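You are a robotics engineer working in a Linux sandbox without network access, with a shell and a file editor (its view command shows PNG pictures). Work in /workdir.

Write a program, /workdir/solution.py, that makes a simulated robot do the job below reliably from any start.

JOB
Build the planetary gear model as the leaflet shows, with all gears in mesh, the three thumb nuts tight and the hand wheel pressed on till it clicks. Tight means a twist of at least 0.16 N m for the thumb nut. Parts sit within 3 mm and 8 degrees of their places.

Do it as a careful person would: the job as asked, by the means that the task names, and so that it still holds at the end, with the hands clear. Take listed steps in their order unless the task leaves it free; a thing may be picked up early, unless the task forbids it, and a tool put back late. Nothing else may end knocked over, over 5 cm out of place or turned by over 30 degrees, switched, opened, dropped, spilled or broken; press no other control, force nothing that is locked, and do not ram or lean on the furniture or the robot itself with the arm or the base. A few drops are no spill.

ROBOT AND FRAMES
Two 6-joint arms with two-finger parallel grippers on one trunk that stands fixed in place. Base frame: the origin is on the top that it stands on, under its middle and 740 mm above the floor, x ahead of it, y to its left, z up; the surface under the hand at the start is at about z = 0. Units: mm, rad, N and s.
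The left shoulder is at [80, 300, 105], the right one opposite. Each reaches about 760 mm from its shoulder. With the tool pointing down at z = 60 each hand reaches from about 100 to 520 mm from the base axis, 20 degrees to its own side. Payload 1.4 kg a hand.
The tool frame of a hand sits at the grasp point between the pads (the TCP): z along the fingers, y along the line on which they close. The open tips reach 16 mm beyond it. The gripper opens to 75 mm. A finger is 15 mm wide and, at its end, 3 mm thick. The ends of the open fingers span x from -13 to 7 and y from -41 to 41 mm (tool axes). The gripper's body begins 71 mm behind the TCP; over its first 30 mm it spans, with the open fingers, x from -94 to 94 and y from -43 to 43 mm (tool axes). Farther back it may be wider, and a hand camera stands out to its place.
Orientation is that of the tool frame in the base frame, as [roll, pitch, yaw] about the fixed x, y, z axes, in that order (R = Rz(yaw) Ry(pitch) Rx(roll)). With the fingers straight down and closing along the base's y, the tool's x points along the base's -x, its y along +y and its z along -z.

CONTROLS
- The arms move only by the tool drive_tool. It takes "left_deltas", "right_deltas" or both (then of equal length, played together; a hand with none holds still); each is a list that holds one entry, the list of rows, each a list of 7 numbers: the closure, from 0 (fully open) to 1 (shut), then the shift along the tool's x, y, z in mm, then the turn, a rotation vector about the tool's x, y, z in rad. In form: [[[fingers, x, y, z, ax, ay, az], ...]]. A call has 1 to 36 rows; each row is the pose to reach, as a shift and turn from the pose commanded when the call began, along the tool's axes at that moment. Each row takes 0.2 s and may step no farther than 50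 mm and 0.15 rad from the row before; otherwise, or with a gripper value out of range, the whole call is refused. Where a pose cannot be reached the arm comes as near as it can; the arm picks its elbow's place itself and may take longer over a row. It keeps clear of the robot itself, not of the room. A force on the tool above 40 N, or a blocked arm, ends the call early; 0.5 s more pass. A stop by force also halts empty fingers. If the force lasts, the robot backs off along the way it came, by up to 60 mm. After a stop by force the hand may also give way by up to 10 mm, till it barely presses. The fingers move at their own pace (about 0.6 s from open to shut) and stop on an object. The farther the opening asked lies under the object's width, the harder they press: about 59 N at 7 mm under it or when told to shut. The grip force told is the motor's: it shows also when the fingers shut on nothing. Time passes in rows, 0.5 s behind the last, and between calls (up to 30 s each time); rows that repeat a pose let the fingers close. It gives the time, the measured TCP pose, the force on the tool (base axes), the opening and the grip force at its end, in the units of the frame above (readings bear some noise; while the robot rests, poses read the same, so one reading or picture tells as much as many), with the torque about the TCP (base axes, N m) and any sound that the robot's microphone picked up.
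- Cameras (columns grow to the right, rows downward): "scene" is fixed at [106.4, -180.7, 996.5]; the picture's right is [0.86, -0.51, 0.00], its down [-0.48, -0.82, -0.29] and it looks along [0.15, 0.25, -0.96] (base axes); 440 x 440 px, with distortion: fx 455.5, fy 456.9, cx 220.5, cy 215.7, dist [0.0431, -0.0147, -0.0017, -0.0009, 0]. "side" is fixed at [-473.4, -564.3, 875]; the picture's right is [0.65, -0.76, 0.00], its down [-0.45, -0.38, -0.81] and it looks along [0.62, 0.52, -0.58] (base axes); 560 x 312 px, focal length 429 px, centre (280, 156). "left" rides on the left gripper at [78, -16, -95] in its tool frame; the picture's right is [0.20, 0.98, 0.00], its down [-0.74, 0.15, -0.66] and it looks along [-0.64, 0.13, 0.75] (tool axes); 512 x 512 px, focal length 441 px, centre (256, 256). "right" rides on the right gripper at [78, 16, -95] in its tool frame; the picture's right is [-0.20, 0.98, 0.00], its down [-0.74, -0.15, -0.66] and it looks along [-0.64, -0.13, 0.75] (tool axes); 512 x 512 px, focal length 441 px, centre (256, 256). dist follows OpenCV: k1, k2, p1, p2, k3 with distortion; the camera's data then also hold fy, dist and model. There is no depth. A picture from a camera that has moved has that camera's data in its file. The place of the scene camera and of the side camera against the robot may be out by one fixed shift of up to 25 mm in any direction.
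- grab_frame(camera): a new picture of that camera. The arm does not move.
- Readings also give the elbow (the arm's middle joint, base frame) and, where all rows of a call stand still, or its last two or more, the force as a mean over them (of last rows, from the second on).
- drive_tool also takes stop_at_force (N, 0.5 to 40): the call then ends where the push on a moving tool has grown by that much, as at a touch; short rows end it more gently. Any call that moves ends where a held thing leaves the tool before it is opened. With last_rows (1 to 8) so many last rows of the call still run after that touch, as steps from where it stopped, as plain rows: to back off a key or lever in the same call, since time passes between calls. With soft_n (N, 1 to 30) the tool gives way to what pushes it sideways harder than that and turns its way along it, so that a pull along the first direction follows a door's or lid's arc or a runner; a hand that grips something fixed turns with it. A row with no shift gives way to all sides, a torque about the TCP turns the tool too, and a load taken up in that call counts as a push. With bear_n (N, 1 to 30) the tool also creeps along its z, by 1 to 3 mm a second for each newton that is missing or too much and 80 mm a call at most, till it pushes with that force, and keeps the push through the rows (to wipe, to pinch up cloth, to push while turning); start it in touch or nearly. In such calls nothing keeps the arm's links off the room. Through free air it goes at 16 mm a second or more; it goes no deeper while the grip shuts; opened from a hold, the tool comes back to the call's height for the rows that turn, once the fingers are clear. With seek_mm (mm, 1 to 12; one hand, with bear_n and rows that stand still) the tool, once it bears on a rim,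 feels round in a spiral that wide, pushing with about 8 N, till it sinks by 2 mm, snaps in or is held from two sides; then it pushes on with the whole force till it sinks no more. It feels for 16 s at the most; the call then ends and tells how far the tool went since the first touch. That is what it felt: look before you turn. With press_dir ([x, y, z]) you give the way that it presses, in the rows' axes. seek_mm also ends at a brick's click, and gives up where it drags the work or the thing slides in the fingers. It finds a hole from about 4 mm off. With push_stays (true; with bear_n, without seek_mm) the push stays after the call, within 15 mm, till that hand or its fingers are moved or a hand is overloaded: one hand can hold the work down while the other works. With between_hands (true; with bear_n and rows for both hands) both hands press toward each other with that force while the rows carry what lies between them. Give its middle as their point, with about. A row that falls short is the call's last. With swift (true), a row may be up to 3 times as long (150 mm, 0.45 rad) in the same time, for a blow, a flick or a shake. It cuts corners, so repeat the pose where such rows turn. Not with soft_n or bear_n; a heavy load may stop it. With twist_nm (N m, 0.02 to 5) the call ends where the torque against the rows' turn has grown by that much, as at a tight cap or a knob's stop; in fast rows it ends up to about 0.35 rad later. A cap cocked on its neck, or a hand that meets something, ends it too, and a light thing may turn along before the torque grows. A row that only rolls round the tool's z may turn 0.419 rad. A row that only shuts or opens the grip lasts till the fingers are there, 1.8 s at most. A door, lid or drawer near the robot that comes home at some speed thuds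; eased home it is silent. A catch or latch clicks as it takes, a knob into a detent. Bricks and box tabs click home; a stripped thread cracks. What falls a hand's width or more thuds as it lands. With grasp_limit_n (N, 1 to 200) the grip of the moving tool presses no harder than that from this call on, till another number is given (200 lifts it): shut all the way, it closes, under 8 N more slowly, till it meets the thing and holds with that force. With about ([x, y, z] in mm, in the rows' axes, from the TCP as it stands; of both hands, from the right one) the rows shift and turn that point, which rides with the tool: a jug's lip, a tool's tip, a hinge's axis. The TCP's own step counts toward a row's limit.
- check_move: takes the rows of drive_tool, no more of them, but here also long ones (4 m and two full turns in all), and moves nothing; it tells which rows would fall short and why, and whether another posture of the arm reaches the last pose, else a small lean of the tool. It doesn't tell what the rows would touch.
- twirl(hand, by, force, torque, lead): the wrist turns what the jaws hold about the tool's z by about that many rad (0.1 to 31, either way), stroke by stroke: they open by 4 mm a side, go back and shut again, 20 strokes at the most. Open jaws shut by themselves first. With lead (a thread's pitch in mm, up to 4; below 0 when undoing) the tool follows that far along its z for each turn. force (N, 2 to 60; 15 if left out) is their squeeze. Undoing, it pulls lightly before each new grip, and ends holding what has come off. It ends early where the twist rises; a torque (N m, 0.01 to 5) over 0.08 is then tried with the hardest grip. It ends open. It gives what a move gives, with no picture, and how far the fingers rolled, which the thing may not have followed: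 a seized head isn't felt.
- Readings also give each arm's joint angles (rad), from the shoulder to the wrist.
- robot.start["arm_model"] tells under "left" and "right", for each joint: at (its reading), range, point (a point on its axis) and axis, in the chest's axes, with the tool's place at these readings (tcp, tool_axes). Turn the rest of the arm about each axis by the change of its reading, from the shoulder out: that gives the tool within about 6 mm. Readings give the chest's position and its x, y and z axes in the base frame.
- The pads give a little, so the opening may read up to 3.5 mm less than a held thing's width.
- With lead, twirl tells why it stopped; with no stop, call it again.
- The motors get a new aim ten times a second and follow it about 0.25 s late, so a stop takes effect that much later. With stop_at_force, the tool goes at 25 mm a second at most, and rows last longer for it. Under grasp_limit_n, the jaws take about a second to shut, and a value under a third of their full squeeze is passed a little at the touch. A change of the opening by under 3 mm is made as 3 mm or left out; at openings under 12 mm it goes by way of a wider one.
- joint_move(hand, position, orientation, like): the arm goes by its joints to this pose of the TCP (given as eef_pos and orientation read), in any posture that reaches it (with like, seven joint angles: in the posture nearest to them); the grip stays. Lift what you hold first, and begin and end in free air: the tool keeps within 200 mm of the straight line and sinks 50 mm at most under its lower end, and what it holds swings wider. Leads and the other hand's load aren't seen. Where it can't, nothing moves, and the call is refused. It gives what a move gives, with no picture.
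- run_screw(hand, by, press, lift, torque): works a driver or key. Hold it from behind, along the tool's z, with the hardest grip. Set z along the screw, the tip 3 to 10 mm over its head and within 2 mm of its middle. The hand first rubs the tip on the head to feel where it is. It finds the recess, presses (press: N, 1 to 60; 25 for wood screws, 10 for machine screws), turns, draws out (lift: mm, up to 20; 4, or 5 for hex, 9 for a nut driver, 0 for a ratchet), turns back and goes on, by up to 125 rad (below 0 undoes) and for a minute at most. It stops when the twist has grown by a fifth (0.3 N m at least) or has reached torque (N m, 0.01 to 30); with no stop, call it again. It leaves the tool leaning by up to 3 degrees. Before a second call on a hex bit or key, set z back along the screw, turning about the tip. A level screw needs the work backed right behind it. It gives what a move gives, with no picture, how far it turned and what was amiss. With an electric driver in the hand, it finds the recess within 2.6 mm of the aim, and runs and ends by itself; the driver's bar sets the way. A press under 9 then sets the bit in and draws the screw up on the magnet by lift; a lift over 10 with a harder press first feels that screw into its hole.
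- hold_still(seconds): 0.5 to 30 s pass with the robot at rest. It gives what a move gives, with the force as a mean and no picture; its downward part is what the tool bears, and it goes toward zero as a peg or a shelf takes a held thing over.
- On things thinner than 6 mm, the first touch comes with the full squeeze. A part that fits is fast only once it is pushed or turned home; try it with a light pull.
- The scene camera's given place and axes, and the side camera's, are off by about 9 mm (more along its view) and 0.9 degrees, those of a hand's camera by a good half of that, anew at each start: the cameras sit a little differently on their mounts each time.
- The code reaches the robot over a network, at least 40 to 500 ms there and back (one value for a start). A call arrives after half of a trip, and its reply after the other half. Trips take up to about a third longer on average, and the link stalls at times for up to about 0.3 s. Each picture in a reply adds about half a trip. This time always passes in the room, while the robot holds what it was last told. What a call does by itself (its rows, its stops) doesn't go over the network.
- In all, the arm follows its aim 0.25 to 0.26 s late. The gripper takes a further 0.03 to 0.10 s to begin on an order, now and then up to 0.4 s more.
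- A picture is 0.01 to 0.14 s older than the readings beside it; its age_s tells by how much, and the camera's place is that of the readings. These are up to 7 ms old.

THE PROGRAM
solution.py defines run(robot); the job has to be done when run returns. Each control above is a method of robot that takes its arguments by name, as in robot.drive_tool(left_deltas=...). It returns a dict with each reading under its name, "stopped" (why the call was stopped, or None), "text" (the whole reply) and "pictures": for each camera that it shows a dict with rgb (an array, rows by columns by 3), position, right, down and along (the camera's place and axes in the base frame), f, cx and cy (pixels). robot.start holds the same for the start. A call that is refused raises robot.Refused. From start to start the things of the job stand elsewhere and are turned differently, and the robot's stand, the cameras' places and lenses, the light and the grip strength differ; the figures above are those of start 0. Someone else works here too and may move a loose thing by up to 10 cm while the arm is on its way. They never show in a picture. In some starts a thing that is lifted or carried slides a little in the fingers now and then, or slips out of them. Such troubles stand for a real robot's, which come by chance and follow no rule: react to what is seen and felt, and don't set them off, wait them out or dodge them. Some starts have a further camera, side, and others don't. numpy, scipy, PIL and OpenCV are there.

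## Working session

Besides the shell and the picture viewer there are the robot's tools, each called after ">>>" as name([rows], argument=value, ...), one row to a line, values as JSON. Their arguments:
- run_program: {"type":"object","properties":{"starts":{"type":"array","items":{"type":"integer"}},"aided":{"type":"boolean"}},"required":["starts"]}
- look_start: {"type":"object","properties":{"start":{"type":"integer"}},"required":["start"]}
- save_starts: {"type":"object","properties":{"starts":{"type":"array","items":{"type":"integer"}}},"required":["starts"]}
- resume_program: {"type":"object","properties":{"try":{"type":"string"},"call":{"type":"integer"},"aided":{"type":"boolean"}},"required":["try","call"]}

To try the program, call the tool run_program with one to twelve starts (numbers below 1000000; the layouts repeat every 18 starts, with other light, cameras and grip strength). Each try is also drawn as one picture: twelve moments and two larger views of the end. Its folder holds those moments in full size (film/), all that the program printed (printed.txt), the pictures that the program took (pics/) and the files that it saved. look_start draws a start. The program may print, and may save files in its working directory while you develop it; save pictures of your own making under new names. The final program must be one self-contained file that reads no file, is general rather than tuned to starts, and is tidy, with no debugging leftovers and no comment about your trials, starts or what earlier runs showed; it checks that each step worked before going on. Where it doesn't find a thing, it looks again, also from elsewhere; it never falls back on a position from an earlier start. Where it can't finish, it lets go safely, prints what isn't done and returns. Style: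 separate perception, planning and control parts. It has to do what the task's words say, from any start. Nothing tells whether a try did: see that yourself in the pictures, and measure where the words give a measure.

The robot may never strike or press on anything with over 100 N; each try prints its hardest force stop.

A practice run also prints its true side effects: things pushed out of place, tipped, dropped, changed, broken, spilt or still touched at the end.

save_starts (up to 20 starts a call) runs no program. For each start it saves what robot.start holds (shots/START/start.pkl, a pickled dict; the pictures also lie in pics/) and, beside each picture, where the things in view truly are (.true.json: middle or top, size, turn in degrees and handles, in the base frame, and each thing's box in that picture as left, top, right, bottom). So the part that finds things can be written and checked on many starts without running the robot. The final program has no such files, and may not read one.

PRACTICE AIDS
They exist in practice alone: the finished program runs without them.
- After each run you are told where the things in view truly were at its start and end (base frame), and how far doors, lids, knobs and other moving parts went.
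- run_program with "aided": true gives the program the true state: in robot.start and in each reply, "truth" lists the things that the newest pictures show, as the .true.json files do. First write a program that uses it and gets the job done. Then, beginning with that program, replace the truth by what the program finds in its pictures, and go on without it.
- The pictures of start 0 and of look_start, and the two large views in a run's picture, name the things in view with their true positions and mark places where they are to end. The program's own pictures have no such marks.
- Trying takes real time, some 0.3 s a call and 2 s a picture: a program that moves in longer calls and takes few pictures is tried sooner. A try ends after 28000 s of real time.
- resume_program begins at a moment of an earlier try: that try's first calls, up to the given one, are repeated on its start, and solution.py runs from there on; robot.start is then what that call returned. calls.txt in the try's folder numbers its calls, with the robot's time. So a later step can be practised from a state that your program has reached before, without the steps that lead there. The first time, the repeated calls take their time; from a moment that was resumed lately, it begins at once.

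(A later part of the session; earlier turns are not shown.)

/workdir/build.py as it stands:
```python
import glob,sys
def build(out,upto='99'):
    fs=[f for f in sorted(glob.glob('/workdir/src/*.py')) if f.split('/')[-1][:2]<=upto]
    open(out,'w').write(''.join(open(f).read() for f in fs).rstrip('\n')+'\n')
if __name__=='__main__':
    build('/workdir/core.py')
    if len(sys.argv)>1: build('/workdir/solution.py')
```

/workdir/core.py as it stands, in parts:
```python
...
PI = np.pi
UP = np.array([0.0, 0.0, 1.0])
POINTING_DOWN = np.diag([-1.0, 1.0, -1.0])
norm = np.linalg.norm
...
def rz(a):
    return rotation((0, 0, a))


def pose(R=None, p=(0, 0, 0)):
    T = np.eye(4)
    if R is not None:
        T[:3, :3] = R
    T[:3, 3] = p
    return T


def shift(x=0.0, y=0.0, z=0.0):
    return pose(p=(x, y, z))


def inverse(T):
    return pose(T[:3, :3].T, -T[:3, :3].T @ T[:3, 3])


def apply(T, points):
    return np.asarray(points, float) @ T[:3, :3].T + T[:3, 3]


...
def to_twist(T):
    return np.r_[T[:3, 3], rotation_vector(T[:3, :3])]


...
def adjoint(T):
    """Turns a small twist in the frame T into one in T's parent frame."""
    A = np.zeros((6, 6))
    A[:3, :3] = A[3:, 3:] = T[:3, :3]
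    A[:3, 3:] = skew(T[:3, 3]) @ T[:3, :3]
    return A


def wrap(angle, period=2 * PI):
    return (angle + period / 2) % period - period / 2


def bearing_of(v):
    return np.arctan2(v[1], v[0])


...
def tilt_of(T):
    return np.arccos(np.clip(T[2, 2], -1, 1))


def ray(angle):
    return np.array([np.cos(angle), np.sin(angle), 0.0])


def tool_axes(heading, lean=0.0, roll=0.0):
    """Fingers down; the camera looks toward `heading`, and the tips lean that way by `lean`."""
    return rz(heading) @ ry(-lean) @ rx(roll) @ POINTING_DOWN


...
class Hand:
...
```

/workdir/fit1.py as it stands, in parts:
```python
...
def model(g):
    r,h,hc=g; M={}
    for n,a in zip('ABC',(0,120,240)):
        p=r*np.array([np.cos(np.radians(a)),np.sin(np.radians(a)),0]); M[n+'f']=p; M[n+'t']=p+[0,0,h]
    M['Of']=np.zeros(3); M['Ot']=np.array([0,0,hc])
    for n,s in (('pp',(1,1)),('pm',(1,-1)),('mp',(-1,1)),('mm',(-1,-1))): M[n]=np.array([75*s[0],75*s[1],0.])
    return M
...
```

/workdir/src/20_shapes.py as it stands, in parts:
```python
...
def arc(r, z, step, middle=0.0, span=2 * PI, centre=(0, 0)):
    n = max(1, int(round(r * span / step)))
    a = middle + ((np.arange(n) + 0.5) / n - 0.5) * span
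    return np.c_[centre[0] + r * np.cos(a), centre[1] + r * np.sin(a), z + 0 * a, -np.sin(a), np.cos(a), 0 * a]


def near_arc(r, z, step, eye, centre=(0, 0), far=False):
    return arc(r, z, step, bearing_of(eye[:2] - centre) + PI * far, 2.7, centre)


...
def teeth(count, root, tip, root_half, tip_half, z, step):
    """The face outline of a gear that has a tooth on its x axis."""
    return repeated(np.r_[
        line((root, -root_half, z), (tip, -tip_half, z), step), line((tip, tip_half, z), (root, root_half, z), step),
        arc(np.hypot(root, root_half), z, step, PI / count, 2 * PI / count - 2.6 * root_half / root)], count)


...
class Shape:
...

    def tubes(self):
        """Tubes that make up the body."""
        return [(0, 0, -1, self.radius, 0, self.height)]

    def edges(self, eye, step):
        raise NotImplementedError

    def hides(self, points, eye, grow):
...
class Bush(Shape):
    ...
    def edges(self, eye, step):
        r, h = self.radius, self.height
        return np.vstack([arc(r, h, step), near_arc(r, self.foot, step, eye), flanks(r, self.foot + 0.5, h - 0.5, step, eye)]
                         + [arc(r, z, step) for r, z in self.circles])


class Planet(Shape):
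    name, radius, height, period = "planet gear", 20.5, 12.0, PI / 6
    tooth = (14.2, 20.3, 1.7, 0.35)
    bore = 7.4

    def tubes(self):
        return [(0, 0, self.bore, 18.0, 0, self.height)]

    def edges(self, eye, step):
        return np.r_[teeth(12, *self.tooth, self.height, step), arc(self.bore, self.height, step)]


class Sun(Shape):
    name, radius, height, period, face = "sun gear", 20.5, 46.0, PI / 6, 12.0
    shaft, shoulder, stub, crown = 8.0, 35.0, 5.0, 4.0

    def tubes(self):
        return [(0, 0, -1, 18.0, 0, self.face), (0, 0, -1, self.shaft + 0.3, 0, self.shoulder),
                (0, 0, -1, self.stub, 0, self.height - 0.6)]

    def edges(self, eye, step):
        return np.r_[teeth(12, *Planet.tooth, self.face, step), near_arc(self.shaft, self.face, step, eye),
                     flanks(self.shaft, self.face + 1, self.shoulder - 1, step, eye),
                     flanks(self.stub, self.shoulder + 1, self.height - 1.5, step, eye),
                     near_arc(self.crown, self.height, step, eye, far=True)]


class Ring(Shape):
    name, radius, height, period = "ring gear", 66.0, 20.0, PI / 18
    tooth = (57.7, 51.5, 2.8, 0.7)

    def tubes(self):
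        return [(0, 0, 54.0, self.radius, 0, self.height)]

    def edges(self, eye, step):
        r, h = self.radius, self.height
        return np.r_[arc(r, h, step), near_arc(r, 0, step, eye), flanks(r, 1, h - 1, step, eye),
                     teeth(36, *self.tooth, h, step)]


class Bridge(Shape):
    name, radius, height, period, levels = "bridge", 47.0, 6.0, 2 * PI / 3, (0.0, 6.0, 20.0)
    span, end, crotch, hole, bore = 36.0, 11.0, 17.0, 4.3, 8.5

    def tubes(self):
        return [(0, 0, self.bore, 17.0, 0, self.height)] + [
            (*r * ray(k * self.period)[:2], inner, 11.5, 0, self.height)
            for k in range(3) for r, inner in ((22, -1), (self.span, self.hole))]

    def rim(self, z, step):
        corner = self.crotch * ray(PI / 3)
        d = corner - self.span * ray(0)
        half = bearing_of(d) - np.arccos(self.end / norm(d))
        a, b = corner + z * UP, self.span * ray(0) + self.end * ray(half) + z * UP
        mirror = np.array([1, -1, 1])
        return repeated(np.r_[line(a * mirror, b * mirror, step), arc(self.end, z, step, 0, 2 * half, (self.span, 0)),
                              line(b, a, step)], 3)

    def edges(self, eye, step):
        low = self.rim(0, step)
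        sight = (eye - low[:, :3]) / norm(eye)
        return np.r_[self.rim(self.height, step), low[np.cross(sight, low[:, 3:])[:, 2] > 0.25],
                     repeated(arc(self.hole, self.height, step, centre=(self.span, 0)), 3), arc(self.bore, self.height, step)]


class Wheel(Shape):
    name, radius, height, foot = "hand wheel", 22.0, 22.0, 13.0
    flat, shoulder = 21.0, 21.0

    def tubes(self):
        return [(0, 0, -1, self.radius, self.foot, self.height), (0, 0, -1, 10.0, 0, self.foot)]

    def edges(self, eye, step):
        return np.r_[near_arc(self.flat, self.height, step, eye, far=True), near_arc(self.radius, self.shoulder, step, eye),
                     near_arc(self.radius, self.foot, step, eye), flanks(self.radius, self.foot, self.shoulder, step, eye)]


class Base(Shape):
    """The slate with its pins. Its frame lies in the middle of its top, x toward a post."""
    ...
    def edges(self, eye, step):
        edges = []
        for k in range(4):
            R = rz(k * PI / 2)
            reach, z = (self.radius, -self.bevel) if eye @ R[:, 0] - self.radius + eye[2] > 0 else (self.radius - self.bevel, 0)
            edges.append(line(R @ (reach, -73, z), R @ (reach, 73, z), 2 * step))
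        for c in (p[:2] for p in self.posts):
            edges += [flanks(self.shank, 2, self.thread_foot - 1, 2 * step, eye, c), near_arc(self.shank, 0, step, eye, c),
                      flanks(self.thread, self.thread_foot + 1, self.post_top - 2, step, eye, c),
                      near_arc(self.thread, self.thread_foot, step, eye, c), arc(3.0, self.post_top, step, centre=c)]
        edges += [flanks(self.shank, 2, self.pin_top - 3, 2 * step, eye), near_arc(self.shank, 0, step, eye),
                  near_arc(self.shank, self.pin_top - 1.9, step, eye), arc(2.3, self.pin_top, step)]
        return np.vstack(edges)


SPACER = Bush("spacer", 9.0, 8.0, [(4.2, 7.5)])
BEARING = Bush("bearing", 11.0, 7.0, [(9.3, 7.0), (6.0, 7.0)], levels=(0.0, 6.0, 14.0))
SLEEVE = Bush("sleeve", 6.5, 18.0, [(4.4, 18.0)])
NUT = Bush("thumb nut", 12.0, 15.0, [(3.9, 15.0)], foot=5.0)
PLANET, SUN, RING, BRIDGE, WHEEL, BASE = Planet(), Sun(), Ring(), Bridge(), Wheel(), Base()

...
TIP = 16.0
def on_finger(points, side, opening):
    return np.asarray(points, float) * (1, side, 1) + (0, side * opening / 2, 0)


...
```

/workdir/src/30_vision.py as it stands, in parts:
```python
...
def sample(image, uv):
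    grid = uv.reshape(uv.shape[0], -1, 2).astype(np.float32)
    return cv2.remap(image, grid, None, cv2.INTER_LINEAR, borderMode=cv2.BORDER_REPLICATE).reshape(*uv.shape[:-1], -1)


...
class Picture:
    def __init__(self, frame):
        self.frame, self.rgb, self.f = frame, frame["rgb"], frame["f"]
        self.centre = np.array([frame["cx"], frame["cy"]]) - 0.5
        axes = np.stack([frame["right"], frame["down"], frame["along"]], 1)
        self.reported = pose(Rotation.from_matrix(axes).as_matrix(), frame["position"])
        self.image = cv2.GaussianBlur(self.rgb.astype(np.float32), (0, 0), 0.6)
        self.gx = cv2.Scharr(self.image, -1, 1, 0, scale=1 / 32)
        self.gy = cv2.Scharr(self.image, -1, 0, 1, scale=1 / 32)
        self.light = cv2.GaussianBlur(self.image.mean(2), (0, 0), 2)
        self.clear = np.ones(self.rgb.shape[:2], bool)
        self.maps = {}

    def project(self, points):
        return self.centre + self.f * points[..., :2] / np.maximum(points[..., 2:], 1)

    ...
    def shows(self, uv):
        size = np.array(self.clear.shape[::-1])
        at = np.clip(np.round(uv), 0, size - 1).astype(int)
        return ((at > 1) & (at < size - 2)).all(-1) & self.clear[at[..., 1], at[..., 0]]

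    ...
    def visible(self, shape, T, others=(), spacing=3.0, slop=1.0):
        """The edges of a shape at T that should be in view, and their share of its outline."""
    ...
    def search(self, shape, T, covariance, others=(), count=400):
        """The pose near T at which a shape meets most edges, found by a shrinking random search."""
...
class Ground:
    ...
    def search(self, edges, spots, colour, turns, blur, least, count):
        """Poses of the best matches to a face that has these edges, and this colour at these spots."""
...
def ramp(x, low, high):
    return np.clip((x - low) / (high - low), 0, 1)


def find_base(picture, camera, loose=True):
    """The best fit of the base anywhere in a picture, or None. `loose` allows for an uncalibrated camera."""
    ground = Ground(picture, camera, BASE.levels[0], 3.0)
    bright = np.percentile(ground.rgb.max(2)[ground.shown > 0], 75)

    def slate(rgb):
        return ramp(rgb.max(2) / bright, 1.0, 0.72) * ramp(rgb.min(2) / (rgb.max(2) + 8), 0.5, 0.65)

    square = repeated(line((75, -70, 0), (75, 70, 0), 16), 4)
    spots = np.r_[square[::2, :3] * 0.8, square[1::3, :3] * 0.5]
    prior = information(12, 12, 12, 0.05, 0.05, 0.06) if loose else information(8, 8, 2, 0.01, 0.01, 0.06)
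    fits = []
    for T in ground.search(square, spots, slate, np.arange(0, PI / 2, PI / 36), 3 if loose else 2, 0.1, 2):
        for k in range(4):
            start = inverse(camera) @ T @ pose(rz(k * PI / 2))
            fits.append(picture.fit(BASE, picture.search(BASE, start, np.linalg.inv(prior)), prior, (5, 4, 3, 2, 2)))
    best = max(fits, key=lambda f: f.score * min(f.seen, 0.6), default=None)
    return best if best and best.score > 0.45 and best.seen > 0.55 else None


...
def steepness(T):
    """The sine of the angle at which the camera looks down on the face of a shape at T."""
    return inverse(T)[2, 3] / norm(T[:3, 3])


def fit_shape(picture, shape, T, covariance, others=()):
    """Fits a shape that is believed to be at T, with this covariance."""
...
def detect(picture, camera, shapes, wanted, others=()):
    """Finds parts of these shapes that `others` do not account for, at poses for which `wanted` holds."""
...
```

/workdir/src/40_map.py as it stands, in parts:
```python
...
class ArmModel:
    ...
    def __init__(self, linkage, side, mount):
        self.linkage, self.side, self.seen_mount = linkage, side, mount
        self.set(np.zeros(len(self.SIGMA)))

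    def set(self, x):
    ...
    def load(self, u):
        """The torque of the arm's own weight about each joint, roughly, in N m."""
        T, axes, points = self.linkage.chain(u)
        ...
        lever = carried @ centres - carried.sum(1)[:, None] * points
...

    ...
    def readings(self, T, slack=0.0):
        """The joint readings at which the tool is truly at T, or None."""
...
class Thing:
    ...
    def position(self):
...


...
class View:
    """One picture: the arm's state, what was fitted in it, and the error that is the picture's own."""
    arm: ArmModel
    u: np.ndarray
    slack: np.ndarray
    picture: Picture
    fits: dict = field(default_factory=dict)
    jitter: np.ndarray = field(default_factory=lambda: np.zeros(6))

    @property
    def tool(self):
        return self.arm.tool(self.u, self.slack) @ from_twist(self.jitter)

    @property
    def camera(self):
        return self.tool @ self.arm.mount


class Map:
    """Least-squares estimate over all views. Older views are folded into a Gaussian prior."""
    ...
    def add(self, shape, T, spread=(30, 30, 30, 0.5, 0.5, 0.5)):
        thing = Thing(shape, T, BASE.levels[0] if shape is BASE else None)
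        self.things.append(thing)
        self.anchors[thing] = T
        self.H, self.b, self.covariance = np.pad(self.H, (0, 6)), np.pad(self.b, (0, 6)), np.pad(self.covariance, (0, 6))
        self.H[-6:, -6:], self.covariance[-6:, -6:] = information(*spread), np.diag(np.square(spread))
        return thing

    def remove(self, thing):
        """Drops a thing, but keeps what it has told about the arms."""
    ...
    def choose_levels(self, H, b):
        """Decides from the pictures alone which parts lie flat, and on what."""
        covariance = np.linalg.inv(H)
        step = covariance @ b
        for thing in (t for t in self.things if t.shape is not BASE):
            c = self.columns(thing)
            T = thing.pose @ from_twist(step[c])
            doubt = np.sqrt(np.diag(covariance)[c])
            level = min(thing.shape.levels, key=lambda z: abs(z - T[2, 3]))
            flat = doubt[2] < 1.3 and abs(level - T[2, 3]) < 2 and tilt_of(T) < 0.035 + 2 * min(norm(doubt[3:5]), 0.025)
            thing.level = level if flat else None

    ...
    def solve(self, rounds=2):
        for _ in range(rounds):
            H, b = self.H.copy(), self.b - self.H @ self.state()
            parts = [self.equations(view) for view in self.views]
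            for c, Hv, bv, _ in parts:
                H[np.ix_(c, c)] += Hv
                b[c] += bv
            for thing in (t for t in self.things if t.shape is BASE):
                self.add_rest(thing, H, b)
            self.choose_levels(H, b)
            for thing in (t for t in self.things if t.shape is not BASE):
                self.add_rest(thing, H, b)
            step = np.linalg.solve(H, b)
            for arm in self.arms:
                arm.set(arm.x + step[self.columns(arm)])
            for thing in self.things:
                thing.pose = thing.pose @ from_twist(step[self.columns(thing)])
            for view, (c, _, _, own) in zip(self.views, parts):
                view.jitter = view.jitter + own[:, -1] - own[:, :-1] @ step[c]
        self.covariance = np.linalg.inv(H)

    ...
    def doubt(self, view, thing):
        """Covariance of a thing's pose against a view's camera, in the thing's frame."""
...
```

View /workdir/view/a.png

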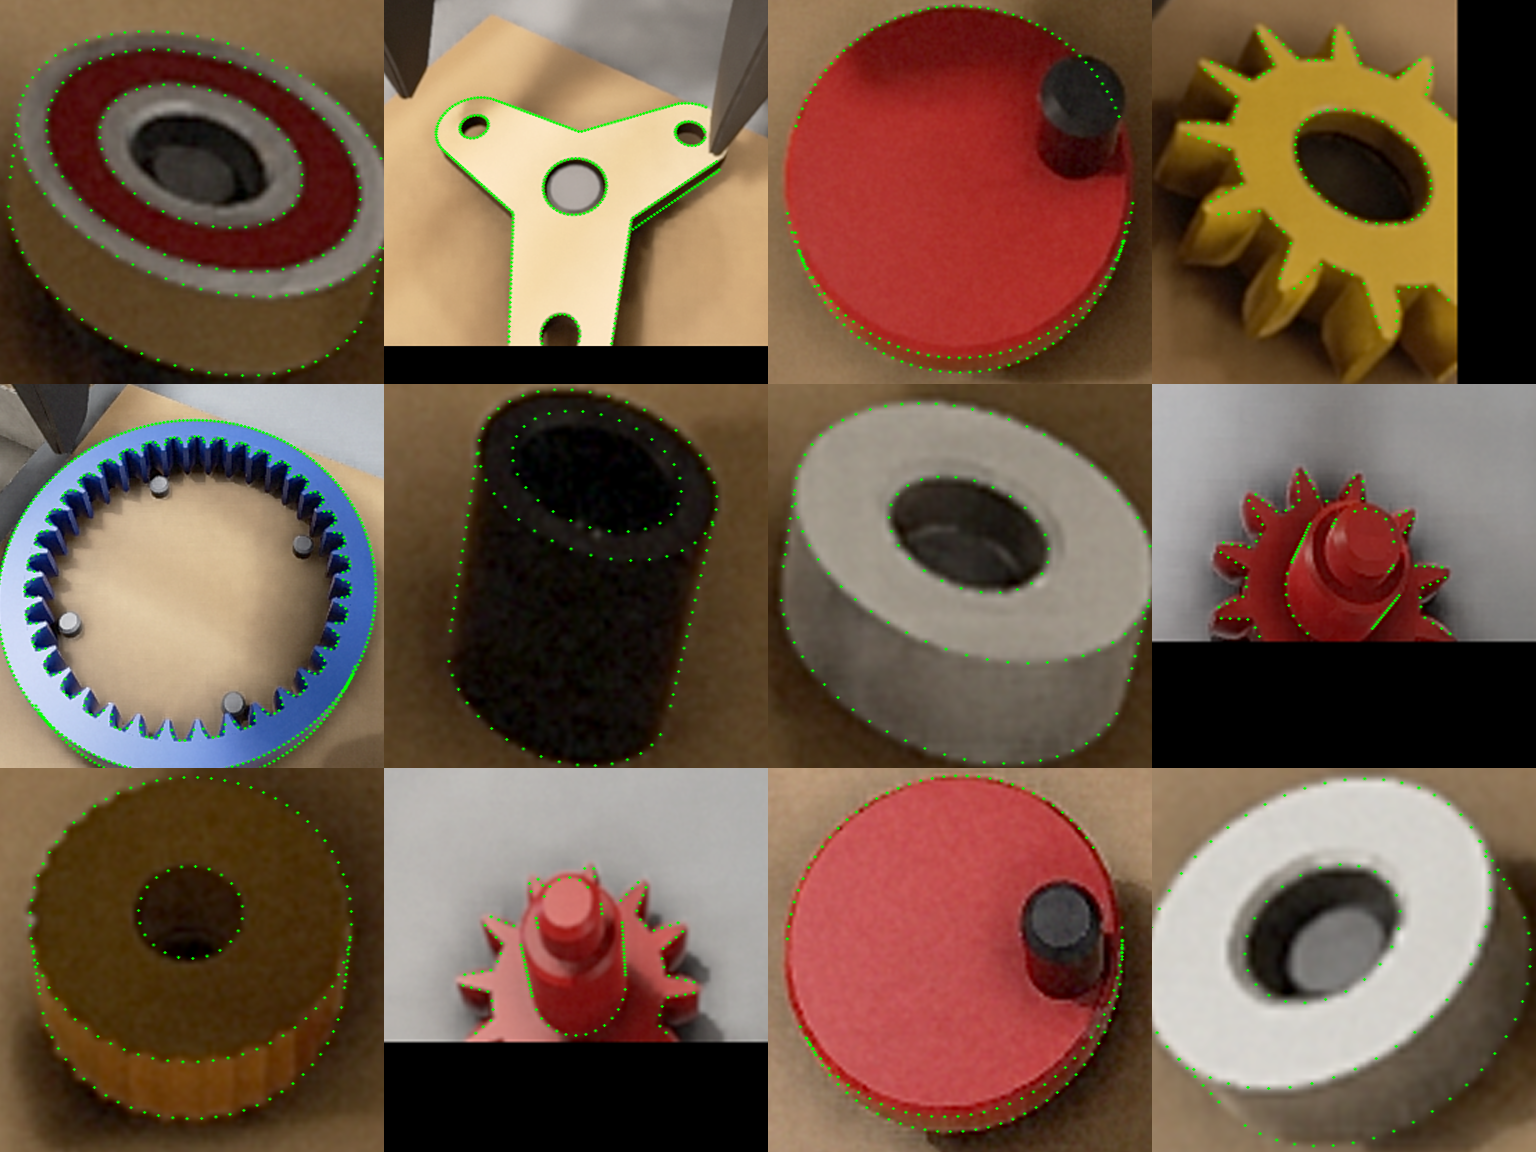

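```bash
cd /workdir
python3 - <<'E'
p='src/20_shapes.py'; s=open(p).read()
for a,b in [("(14.2, 20.3, 1.7, 0.35)","(14.42, 20.15, 1.85, 0.69)"),("bore = 7.4\n","bore = 7.45\n"),("(57.7, 51.5, 2.8, 0.7)","(57.2, 53.6, 2.62, 1.05)"),("36.0, 11.0, 17.0, 4.3, 8.5","36.0, 11.0, 17.2, 4.15, 8.3"),
 ('9.0, 8.0, [(4.2, 7.5)])','9.08, 8.0, [(4.08, 7.35)], foot=0.15)'),('"bearing", 11.0','"bearing", 11.05'),("[(4.4, 18.0)]","[(4.6, 18.0)]"),("12.0, 15.0, [(3.9, 15.0)], foot=5.0","12.15, 15.0, [(3.95, 15.0)], foot=5.1"),
 ("22.0, 22.0, 13.0","21.9, 22.0, 13.3"),("21.0, 21.0","21.25, 21.25"),("8.0, 35.0, 5.0, 4.0","7.9, 36.0, 4.9, 3.8"),
 ("                     near_arc(self.crown, self.height, step, eye, far=True)]","                     near_arc(*((self.stub, self.height - 1.1) if steep else (self.crown, self.height)), step, eye, far=True)]"),
 ("    def edges(self, eye, step):\n        return np.r_[teeth(12, *Planet","    def edges(self, eye, step):\n        steep = eye[2] - self.height > norm(eye[:2])\n        return np.r_[teeth(12, *Planet"),
 ("PLANET, SUN, RING, BRIDGE, WHEEL, BASE = Planet(), Sun(), Ring(), Bridge(), Wheel(), Base()","PLANET, SUN, RING, BRIDGE, WHEEL = Planet(), Sun(), Ring(), Bridge(), Wheel()")]:
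    assert a in s,a; s=s.replace(a,b)
a=s.index('    def tubes(self):\n        return [(*p[:2], -1, self.shank'); b=s.index('    def edges(',a)
s=s[:a]+'''    def __init__(self):
        self.mounted = []       # (shape, pose) of the parts that are on it

    def tubes(self):
        pins = [(*p[:2], -1, self.shank, 0, self.post_top - 1) for p in self.posts] + [(0, 0, -1, self.shank, 0, self.pin_top - 2)]
        return pins + [(*apply(T, (x, y, 0))[:2], inner, outer, z0 + T[2, 3], z1 + T[2, 3])
                       for shape, T in self.mounted for x, y, inner, outer, z0, z1 in shape.tubes()]

'''+s[b:]
s=s.replace('''arc(2.3, self.pin_top, step)]
        return np.vstack(edges)''','''arc(2.3, self.pin_top, step)]
        for shape, T in self.mounted:
            if isinstance(shape, Bush):
                edges.append(shape.edges(eye - T[:3, 3], 2 * step) + np.r_[T[:3, 3], 0, 0, 0])
        return np.vstack(edges)''')
open(p,'w').write(s)
p='src/30_vision.py'; s=open(p).read()
s=s.replace("def find_base(picture, camera, loose=True):","def find_base(picture, camera, base, loose, others=()):").replace("BASE.levels[0], 3.0","base.levels[0], 3.0")
s=s.replace("            fits.append(picture.fit(BASE, picture.search(BASE, start, np.linalg.inv(prior)), prior, (5, 4, 3, 2, 2)))","            start = picture.search(base, start, np.linalg.inv(prior), others)\n            fits.append(picture.fit(base, start, prior, (5, 4, 3, 2, 2), others))")
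s=s.replace('''    def __init__(self, frame):
        self.frame, self.rgb, self.f = frame, frame["rgb"], frame["f"]''','''    def __init__(self, frame, balance=1.0):
        self.frame, self.rgb, self.f = frame, frame["rgb"], frame["f"]''').replace("cv2.GaussianBlur(self.rgb.astype(np.float32), (0, 0), 0.6)","cv2.GaussianBlur(np.float32(self.rgb * balance), (0, 0), 0.6)")
open(p,'w').write(s)
p='src/40_map.py'; s=open(p).read()
s=s.replace("if t.shape is not BASE","if not isinstance(t.shape, Base)").replace("if t.shape is BASE","if isinstance(t.shape, Base)").replace("BASE.levels[0] if shape is BASE else None","shape.levels[0] if isinstance(shape, Base) else None")
s=s.replace('''        self.linkage, self.side, self.seen_mount = linkage, side, mount
''','''        self.linkage, self.side, self.seen_mount = linkage, side, mount
        self.balance = np.ones(3)       # gains that make grey things grey in its camera
''')
open(p,'w').write(s)
E
cat > src/45_scene.py <<'E'

def trust(thing):
    """The evidence that a part is where the map has it."""
    return sum(max(score - 0.5, -0.12) for score in thing.scores.values())


class Floor:
    """What the table top looks like from above: bare, covered by a wooden board, or neither."""
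    ORIGIN, GRAIN, SIZE = np.array([-60.0, -700.0]), 3.0, (240, 480)

    def __init__(self):
        self.votes = np.zeros((3, *self.SIZE), np.float32)
        self.points = np.dstack([*np.indices(self.SIZE) * self.GRAIN + self.ORIGIN[:, None, None], np.full(self.SIZE, 4.0)])

    def add(self, view):
        points = apply(inverse(view.camera), self.points)
        uv = view.picture.project(points)
        weight = view.picture.shows(uv) * (points[..., 2] > 20) * ramp(norm(points, axis=2), 450, 200) ** 2
        r, g, b = np.moveaxis(sample(view.picture.image, uv), 2, 0) + 1
        wood = (b / r < 0.7) & (g / r < 0.9) & (g / r > 0.55) & (r > 35)
        bare = (np.abs(b / r - 1) < 0.22) & (np.abs(g / r - 1) < 0.14) & (r > 45)
        self.votes += weight * np.array([bare, wood, ~(wood | bare)])

    def at(self, grid, points):
        cells = np.clip(np.round((np.asarray(points)[..., :2] - self.ORIGIN) / self.GRAIN).astype(int), 0, np.array(self.SIZE) - 1)
        return grid[cells[..., 0], cells[..., 1]]

    def heights(self):
        wood = np.uint8(self.votes[1] > self.votes[0])
        wood = cv2.morphologyEx(cv2.morphologyEx(wood, cv2.MORPH_OPEN, np.ones((3, 3))), cv2.MORPH_CLOSE, np.ones((13, 13)))
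        return 6.0 * cv2.morphologyEx(wood, cv2.MORPH_OPEN, np.ones((17, 17)))

    def room(self):
        """The distance from each cell to the nearest one that is not bare table."""
        bare = np.uint8(self.votes[0] > self.votes[1] + self.votes[2])
        return self.GRAIN * cv2.distanceTransform(cv2.morphologyEx(bare, cv2.MORPH_CLOSE, np.ones((2, 2))), cv2.DIST_L2, 3)


class Scene:
    """Keeps track of the base and of the loose parts through the views of both hands."""

    def __init__(self, arms):
        self.map, self.floor = Map(arms), Floor()
        self.model, self.base = Base(), None
        self.greys = {}         # for each calibrated arm, the colours in which its camera saw the slate

    @property
    def parts(self):
        return [thing for thing in self.map.things if thing is not self.base]

    def bodies(self, but=None):
        """Everything known to stand about, as (shape, pose)."""
        return [(t.shape, t.pose) for t in self.map.things if t is not but and (t is self.base or trust(t) > 0)]

    def in_front(self, view, but=None, extra=()):
        """The bodies near a view's line of sight, in the camera's frame."""
        back = inverse(view.camera)
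        bodies = [(shape, back @ T) for shape, T in [*self.bodies(but), *extra]]
        return [(shape, T) for shape, T in bodies if T[2, 3] > 0 and (np.abs(T[:2, 3]) < 0.6 * T[2, 3] + 1.5 * shape.radius).all()]

    def track(self, view, thing, extra=(), least=0.6):
        """Fits a known thing where it should be in a view. None if it is not in sight."""
        T = inverse(view.camera) @ thing.pose
        if norm(T[:3, 3]) > (600 if thing is self.base else 430) or steepness(T) < 0.3:
            return None
        others = self.in_front(view, thing, extra)
        if view.picture.visible(thing.shape, T, others)[1] < least:
            return None
        slack = (0.5, 0.5, 0.5, 0, 0, 0) if thing is self.base else (1.5, 1.5, 1.5, 0.01, 0.01, 0.01)
        return fit_shape(view.picture, thing.shape, T, 4 * self.map.doubt(view, thing) + np.diag(slack) ** 2, others)

    def observe(self, view, extra=(), parts=None):
        """Refines the map with what a view shows of the base and of these parts (of all, if none are named)."""
        if view not in self.map.views:
            self.map.views.append(view)
        if view.arm not in self.greys and not self.calibrate(view):
            return
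        for group in ([self.base], self.parts if parts is None else parts):
            for thing in (t for t in group if t not in view.fits):
                fit = self.track(view, thing, extra, 0.35 if thing is self.base else 0.6)
                if fit:
                    thing.scores[view.number] = fit.score
                    if fit.score > (0.42 if thing is self.base else 0.48):
                        view.fits[thing] = fit
            self.map.solve(1)
        if self.base in view.fits and not self.model.mounted:
            self.balance(view)

    def calibrate(self, view):
        """Ties an arm to the map by a first sight of the base."""
        fit = find_base(view.picture, view.camera, self.model, loose=True)
        if fit:
            self.base = self.base or self.map.add(self.model, view.camera @ fit.pose)
            view.fits[self.base], self.greys[view.arm] = fit, []
            self.map.solve(4)
        return fit is not None

    def balance(self, view):
        uv = view.picture.project(apply(view.fits[self.base].pose, arc(58, 0, 10)[:, :3]))
        uv = uv[view.picture.shows(uv)]
        if len(uv) > 15:
            grey = np.median(sample(view.picture.rgb, uv[None])[0], 0) + 1.0
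            self.greys[view.arm].append(grey / grey.mean())
            view.arm.balance = 1 / np.median(self.greys[view.arm], 0)

    def explore(self, view, shapes):
        """Adds the parts of these shapes that a view shows and the map lacks."""
        def wanted(shape, T):
            known = any(t.shape is shape and norm(t.position[:2] - T[:2, 3]) < 1.5 * shape.radius for t in self.parts)
            return not known and -10 < T[2, 3] < 32 and tilt_of(T) < 0.8 and -50 < T[0, 3] < 600

        for shape, fit in detect(view.picture, view.camera, shapes, wanted, self.in_front(view)):
            thing = self.map.add(shape, view.camera @ fit.pose, (10, 10, 10, 0.2, 0.2, 0.2))
            thing.scores[view.number], view.fits[thing] = fit.score, fit
        self.map.solve(2)

    def discard(self, thing):
        for view in self.map.views:
            view.fits.pop(thing, None)
        self.map.remove(thing)

    def weed(self):
        """Checks all parts against all open views, and drops those that these do not bear out."""
        for _ in range(2):
            for view in self.map.views:
                self.observe(view)
                view.picture.maps.clear()
            kept = []
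            for thing in sorted(self.parts, key=trust, reverse=True):
                clash = any(max(t.shape.radius, thing.shape.radius) < 25 and norm(t.position - thing.position)
                            < 0.8 * (t.shape.radius + thing.shape.radius) for t in kept)
                if trust(thing) > 0 and not clash:
                    kept.append(thing)
                else:
                    self.discard(thing)

    def renew_base(self, T=None, spread=1.0):
        """Allows for the base having been pushed."""
        old = self.base
        self.base = self.map.add(self.model, old.pose if T is None else T, (spread, spread, 5, 0.05, 0.05, spread / 100))
        self.map.remove(old)
        self.map.solve(1)

    def fit_held(self, view, load):
        """Measures how a part lies in the fingers; it may have slid since it was taken."""
        back, others = inverse(view.arm.mount), self.in_front(view)
        others = [(shape, T) for shape, T in others if shape is self.model]
        to_part = adjoint(pose(load.expected[:3, :3].T))
        firm, slid = (to_part @ np.diag(s) ** 2 @ to_part.T for s in ((0.8, 0.5, 0.7, 0.008, 0.02, 0.05), (4, 1, 4, 0.03, 0.15, 0.15)))
        fit = fit_shape(view.picture, load.shape, back @ load.expected, firm, others)
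        other = fit_shape(view.picture, load.shape, back @ load.pose, slid, others)
        if other.score > fit.score + 0.05:
            fit, load.expected = other, view.arm.mount @ other.pose
        if fit.score > 0.4:
            load.pose = view.arm.mount @ fit.pose
        return fit

    def fit_mounted(self, view, shape, seat, extra=(), turn=0.02, lift=1.0):
        """Fits a part near a seat on the base. Gives its pose in the base's frame, and the fit."""
        rest = Base()
        rest.mounted = [(s, T) for s, T in self.model.mounted if s is not shape or norm(T[:3, 3] - seat[:3, 3]) > 1]
        base = inverse(view.camera) @ self.base.pose
        others = [(rest, base)] + [(s, inverse(view.camera) @ T) for s, T in extra]
        fit = fit_shape(view.picture, shape, base @ seat, np.diag([0.6, 0.6, lift, 0.02 * lift, 0.02 * lift, turn]) ** 2, others)
        return inverse(base) @ fit.pose, fit


@dataclass
class Load:
    """A part in a hand: its pose in the tool's frame as measured, and as the grasp lets one expect."""
    shape: Shape
    pose: np.ndarray
    expected: np.ndarray
    width: float

E
python3 - <<'E'
p='/workdir/src/40_map.py'; s=open(p).read()
s=s.replace('''    jitter: np.ndarray = field(default_factory=lambda: np.zeros(6))
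''','''    jitter: np.ndarray = field(default_factory=lambda: np.zeros(6))
    number: int = field(default_factory=itertools.count().__next__)
''')
open(p,'w').write(s)
E
cat > src/50_plan.py <<'E'

# ======================================================================
# Planning: the leaflet's steps, and how to take and carry each part
# ======================================================================

@dataclass(eq=False)
class Step:
    shape: Shape
    at: np.ndarray          # the part's seat, in the base's frame
    entry: float            # the height of its underside when it first meets its pin
    name: str


def leaflet():
    centre = np.zeros(3)
    posts = [(p, f" on post {k + 1}") for k, p in enumerate(Base.posts)]
    steps = [Step(SPACER, centre, Base.pin_top, "spacer on the centre pin")]
    for shape, places, z, entry in (
            (SPACER, posts, 0, 51), (BEARING, posts, 8, 51), (SUN, [(centre, "")], 8, 28), (PLANET, posts, 8, 20),
            (RING, [(centre, "")], 0, 20), (SLEEVE, posts, 15, 51), (BRIDGE, [(centre, "")], 33, 51),
            (NUT, posts, 39, 51), (WHEEL, [(centre, "")], 44, 54)):
        steps += [Step(shape, p + z * UP, entry, shape.name + where) for p, where in places]
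    return steps


# For each part: the width between the pads, and how high above its underside the fingertips end.
GRIPS = {SPACER: (18.0, 1.5), BEARING: (22.0, 0.0), SUN: (15.8, 22.0), PLANET: (40.0, 2.0), RING: (14.5, 7.0),
         SLEEVE: (13.0, 8.0), BRIDGE: (67.0, -1.5), NUT: (24.0, 5.5), WHEEL: (44.0, 12.5)}
CLEAR = 100.0               # a height above everything on the table
MAST = (0.0, 0.0, -1.0, 48.0, 0.0, 2000.0)
HAND_BODY = np.array([(x, y, -71) for x in (-94, 0, 94) for y in (-43, 43)] + [(95, 0, -95), (-85, 0, -160)])


def grasps(shape, lean, raised=0.0):
    """Poses of the tool, in the part's frame, in which it can hold the part."""
    width, tips = GRIPS[shape]
    height = (tips + raised + 4 + 5 * abs(np.sin(lean))) * UP
    if shape is RING:
        places = [(58.75 * ray(a), a + s * PI / 2) for a in np.arange(0.5, 36, 2) * PI / 18 for s in (1, -1)]
    elif shape is BRIDGE:
        places = [((47 - width / 2) * ray(a), a + s * PI / 2) for a in np.arange(3) * shape.period for s in (1, -1)]
    else:
        places = [(np.zeros(3), a) for a in (np.arange(0.5, 12) * PI / 6 if shape is PLANET else np.arange(24) * PI / 12)]
    back = 2.0 if shape is PLANET else 0.5
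    return [pose(tool_axes(heading, lean), p + height) @ shift(back, 0, 4 - TIP) for p, heading in places]


def finger_points(opening):
    """Points on the outside of the lower fingers."""
    rows = []
    for up, back, thick in ((0, -7, 3), (8, -13, 4.3), (16, -19, 5.6), (28, -30, 7.6), (40, -41, 12.5), (53, -53, 18)):
        rows += [(7, 0, TIP - up), (7, thick, TIP - up), (back / 2, 0.7 * thick, TIP - up), (back, 0, TIP - up), (back, 3, TIP - up)]
    return np.vstack([on_finger(rows, side, opening) for side in (1, -1)])


def opening_for(shape, spare):
    return min(Hand.WIDEST, GRIPS[shape][0] + spare)


@dataclass
class Plan:
    hand: "Hand"
    grasp: np.ndarray       # the tool in the part's frame
    goal: np.ndarray        # the part in the world, where it is to go
    cost: float
    relay: bool = False


class Planner:
    def __init__(self, scene, hands):
        self.scene, self.hands = scene, hands
        self.refresh()

    def refresh(self, but=None):
        """Takes note of where things stand now."""
        scene = self.scene
        self.heights = scene.floor.heights()
        self.tubes = [MAST]
        for shape, T in scene.bodies(but):
            lean = np.sin(tilt_of(T))
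            for x, y, inner, outer, z0, z1 in shape.tubes():
                outer += (z1 - z0) * lean / 2 + (2.5 if shape in (PLANET, SUN) else 0)
                middle = apply(T, (x, y, (z0 + z1) / 2))
                self.tubes.append((*middle[:2], inner, outer, 0, middle[2] + (z1 - z0) / 2 + outer * lean + 17 * (shape is WHEEL)))
        places = np.array([t.position for t in scene.map.things if t is scene.base or trust(t) > 0.1])
        self.area = np.minimum(places.min(0)[:2] - 30, (0, -330)), np.maximum(places.max(0)[:2] + 30, (400, 330))

    def floor(self, points):
        on_base = (np.abs(apply(inverse(self.scene.base.pose), points)[:, :2]) < Base.radius + 1).all(1)
        return np.where(on_base, Base.levels[0], self.scene.floor.at(self.heights, points))

    def clearance(self, tool, opening):
        """How near the hand comes to other things when it goes straight down to this pose."""
        points = apply(tool, np.r_[finger_points(opening), HAND_BODY])
        x, y, inner, outer, _, top = np.array(self.tubes).T[:, :, None]
        r = np.hypot(points[:, 0] - x, points[:, 1] - y)
        return np.maximum(np.maximum(r - outer, inner - r), points[:, 2] - top).min()

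    def headroom(self, tool, opening, level):
        """How far the fingertips stay above the table, the boards and the slate."""
        points = apply(tool, finger_points(opening + 3)[[0, 1, 3, 4, 30, 31, 33, 34]])
        floor = self.floor(points)
        return (points[:, 2] - (np.maximum(floor, 6) if level in (None, 6) else floor)).min()

    def strain(self, hand, tool, lifts):
        """A cost of having the tool at this pose and at these heights above it; infinite if it cannot."""
        if tool[1, 3] * hand.inward > 135:
            return np.inf
        margin = np.inf
        for lift in lifts:
            u = hand.arm.readings(shift(z=lift) @ tool)
            margin = min(margin, hand.linkage.margin(u))
            if margin < 0.03:
                return np.inf
        body = apply(tool, HAND_BODY)[:, :2]
        beyond = max((body - self.area[1]).max(), (self.area[0] - body).max(), 0)
        cramped = max(0.0, 150 - norm(tool[:2, 3] - hand.linkage.foot[:2]))
        return 0.08 / margin + 0.15 * u[5] ** 2 + (beyond / 45) ** 2 + (cramped / 30) ** 2

    def crowding(self, tool, opening):
        gap = self.clearance(tool, opening)
        return np.inf if gap < 0.5 else 4 / gap

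    def picks(self, hand, thing, lean, avoid):
        """The grasps that a hand can take on a part, with their costs."""
        shape, found = thing.shape, []
        for k, grasp in enumerate(grasps(shape, lean)):
            tool, opening = thing.pose @ grasp, opening_for(shape, 10)
            raised = max(0.0, 1.2 - self.headroom(tool, opening, thing.level))
            if raised > 6 or any(side == hand.side and norm(to_twist(inverse(T) @ tool)[3:]) < 0.4 for side, T in avoid):
                continue
            grasp = shift(z=raised) @ grasp
            tool = thing.pose @ grasp
            cost = self.strain(hand, tool, (0, 45)) + 0.5 * raised + 3 * abs(lean) + 2 * tilt_of(tool @ pose(POINTING_DOWN)) ** 2
            if cost < np.inf:
                found.append((cost + self.crowding(tool, opening), grasp))
        return sorted((item for item in found if item[0] < np.inf), key=lambda item: item[0])

    def put(self, hand, shape, grasp, seat, lift):
        """The best turn of a part on a seat for this grasp: its cost and the part's pose."""
        best = np.inf, seat
        for turn in np.arange(0, 2 * PI - 0.01, max(shape.period, PI / 18) if shape.period else PI / 12):
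            goal = seat @ pose(rz(turn))
            tool = goal @ grasp
            if abs(wrap(bearing_of(-tool[:3, 0]) - bearing_of(tool[:3, 3] - hand.linkage.foot))) < 2.2:
                cost = self.strain(hand, tool, (0, lift))
                if cost < best[0]:
                    best = min(best, (cost + self.crowding(tool, opening_for(shape, 7)), goal), key=lambda item: item[0])
        return best

    def transfer(self, hand, thing, seat, lift, leans, avoid=()):
        """The best way for one hand to bring a part to a seat, or None."""
        plans = []
        for lean in leans:
            for cost, grasp in self.picks(hand, thing, lean, avoid)[:4 if thing.shape in (RING, BRIDGE) else 1]:
                if not plans or cost < min(plan.cost for plan in plans):
                    more, goal = self.put(hand, thing.shape, grasp, seat, lift)
                    plans += [Plan(hand, grasp, goal, cost + more)] * int(more < np.inf)
        return min(plans, key=lambda plan: plan.cost, default=None)

    def spare_place(self, shape):
        """A bare place on the table between the arms."""
        floor = self.scene.floor
        points = floor.points[::2, ::2].reshape(-1, 3)
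        points = points[(np.abs(points[:, 1]) < 110) & (points[:, 0] > 100) & (points[:, 0] < 330)]
        room = floor.at(floor.room(), points)
        for x, y, _, outer, *_ in self.tubes:
            room = np.minimum(room, np.hypot(points[:, 0] - x, points[:, 1] - y) - outer)
        room = np.minimum(room, np.abs(apply(inverse(self.scene.base.pose), points)[:, :2]).max(1) - Base.radius)
        merit = np.minimum(room - shape.radius, 40) - 0.1 * np.abs(points[:, 1]) - 0.1 * np.abs(points[:, 0] - 200)
        return shift(*points[merit.argmax(), :2])

    def plan(self, step, seat, thing, avoid=()):
        """How to bring a part to its seat: at once, or else first to a place that both hands reach."""
        self.refresh(but=thing)
        leans = (0.0, 0.2, 0.4, -0.2, -0.4)
        upright = step.shape in (NUT, WHEEL)
        lift = max(step.entry, Base.post_top) + 12 - step.at[2]
        plans = [self.transfer(hand, thing, seat, lift, leans[:1] if upright else leans[:3], avoid) for hand in self.hands]
        best = min(filter(None, plans), key=lambda plan: plan.cost, default=None)
        spare = self.spare_place(step.shape)
        if (best is None or best.cost > 6) and norm(spare[:2, 3] - thing.position[:2]) > 70:
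            for plan in filter(None, (self.transfer(hand, thing, spare, 30, leans, avoid) for hand in self.hands)):
                plan.cost, plan.relay = plan.cost + 4, True
                best = plan if best is None or plan.cost < best.cost else best
        return best

E
python3 build.py; python3 -c "import core"
```

```text
(no output)
```

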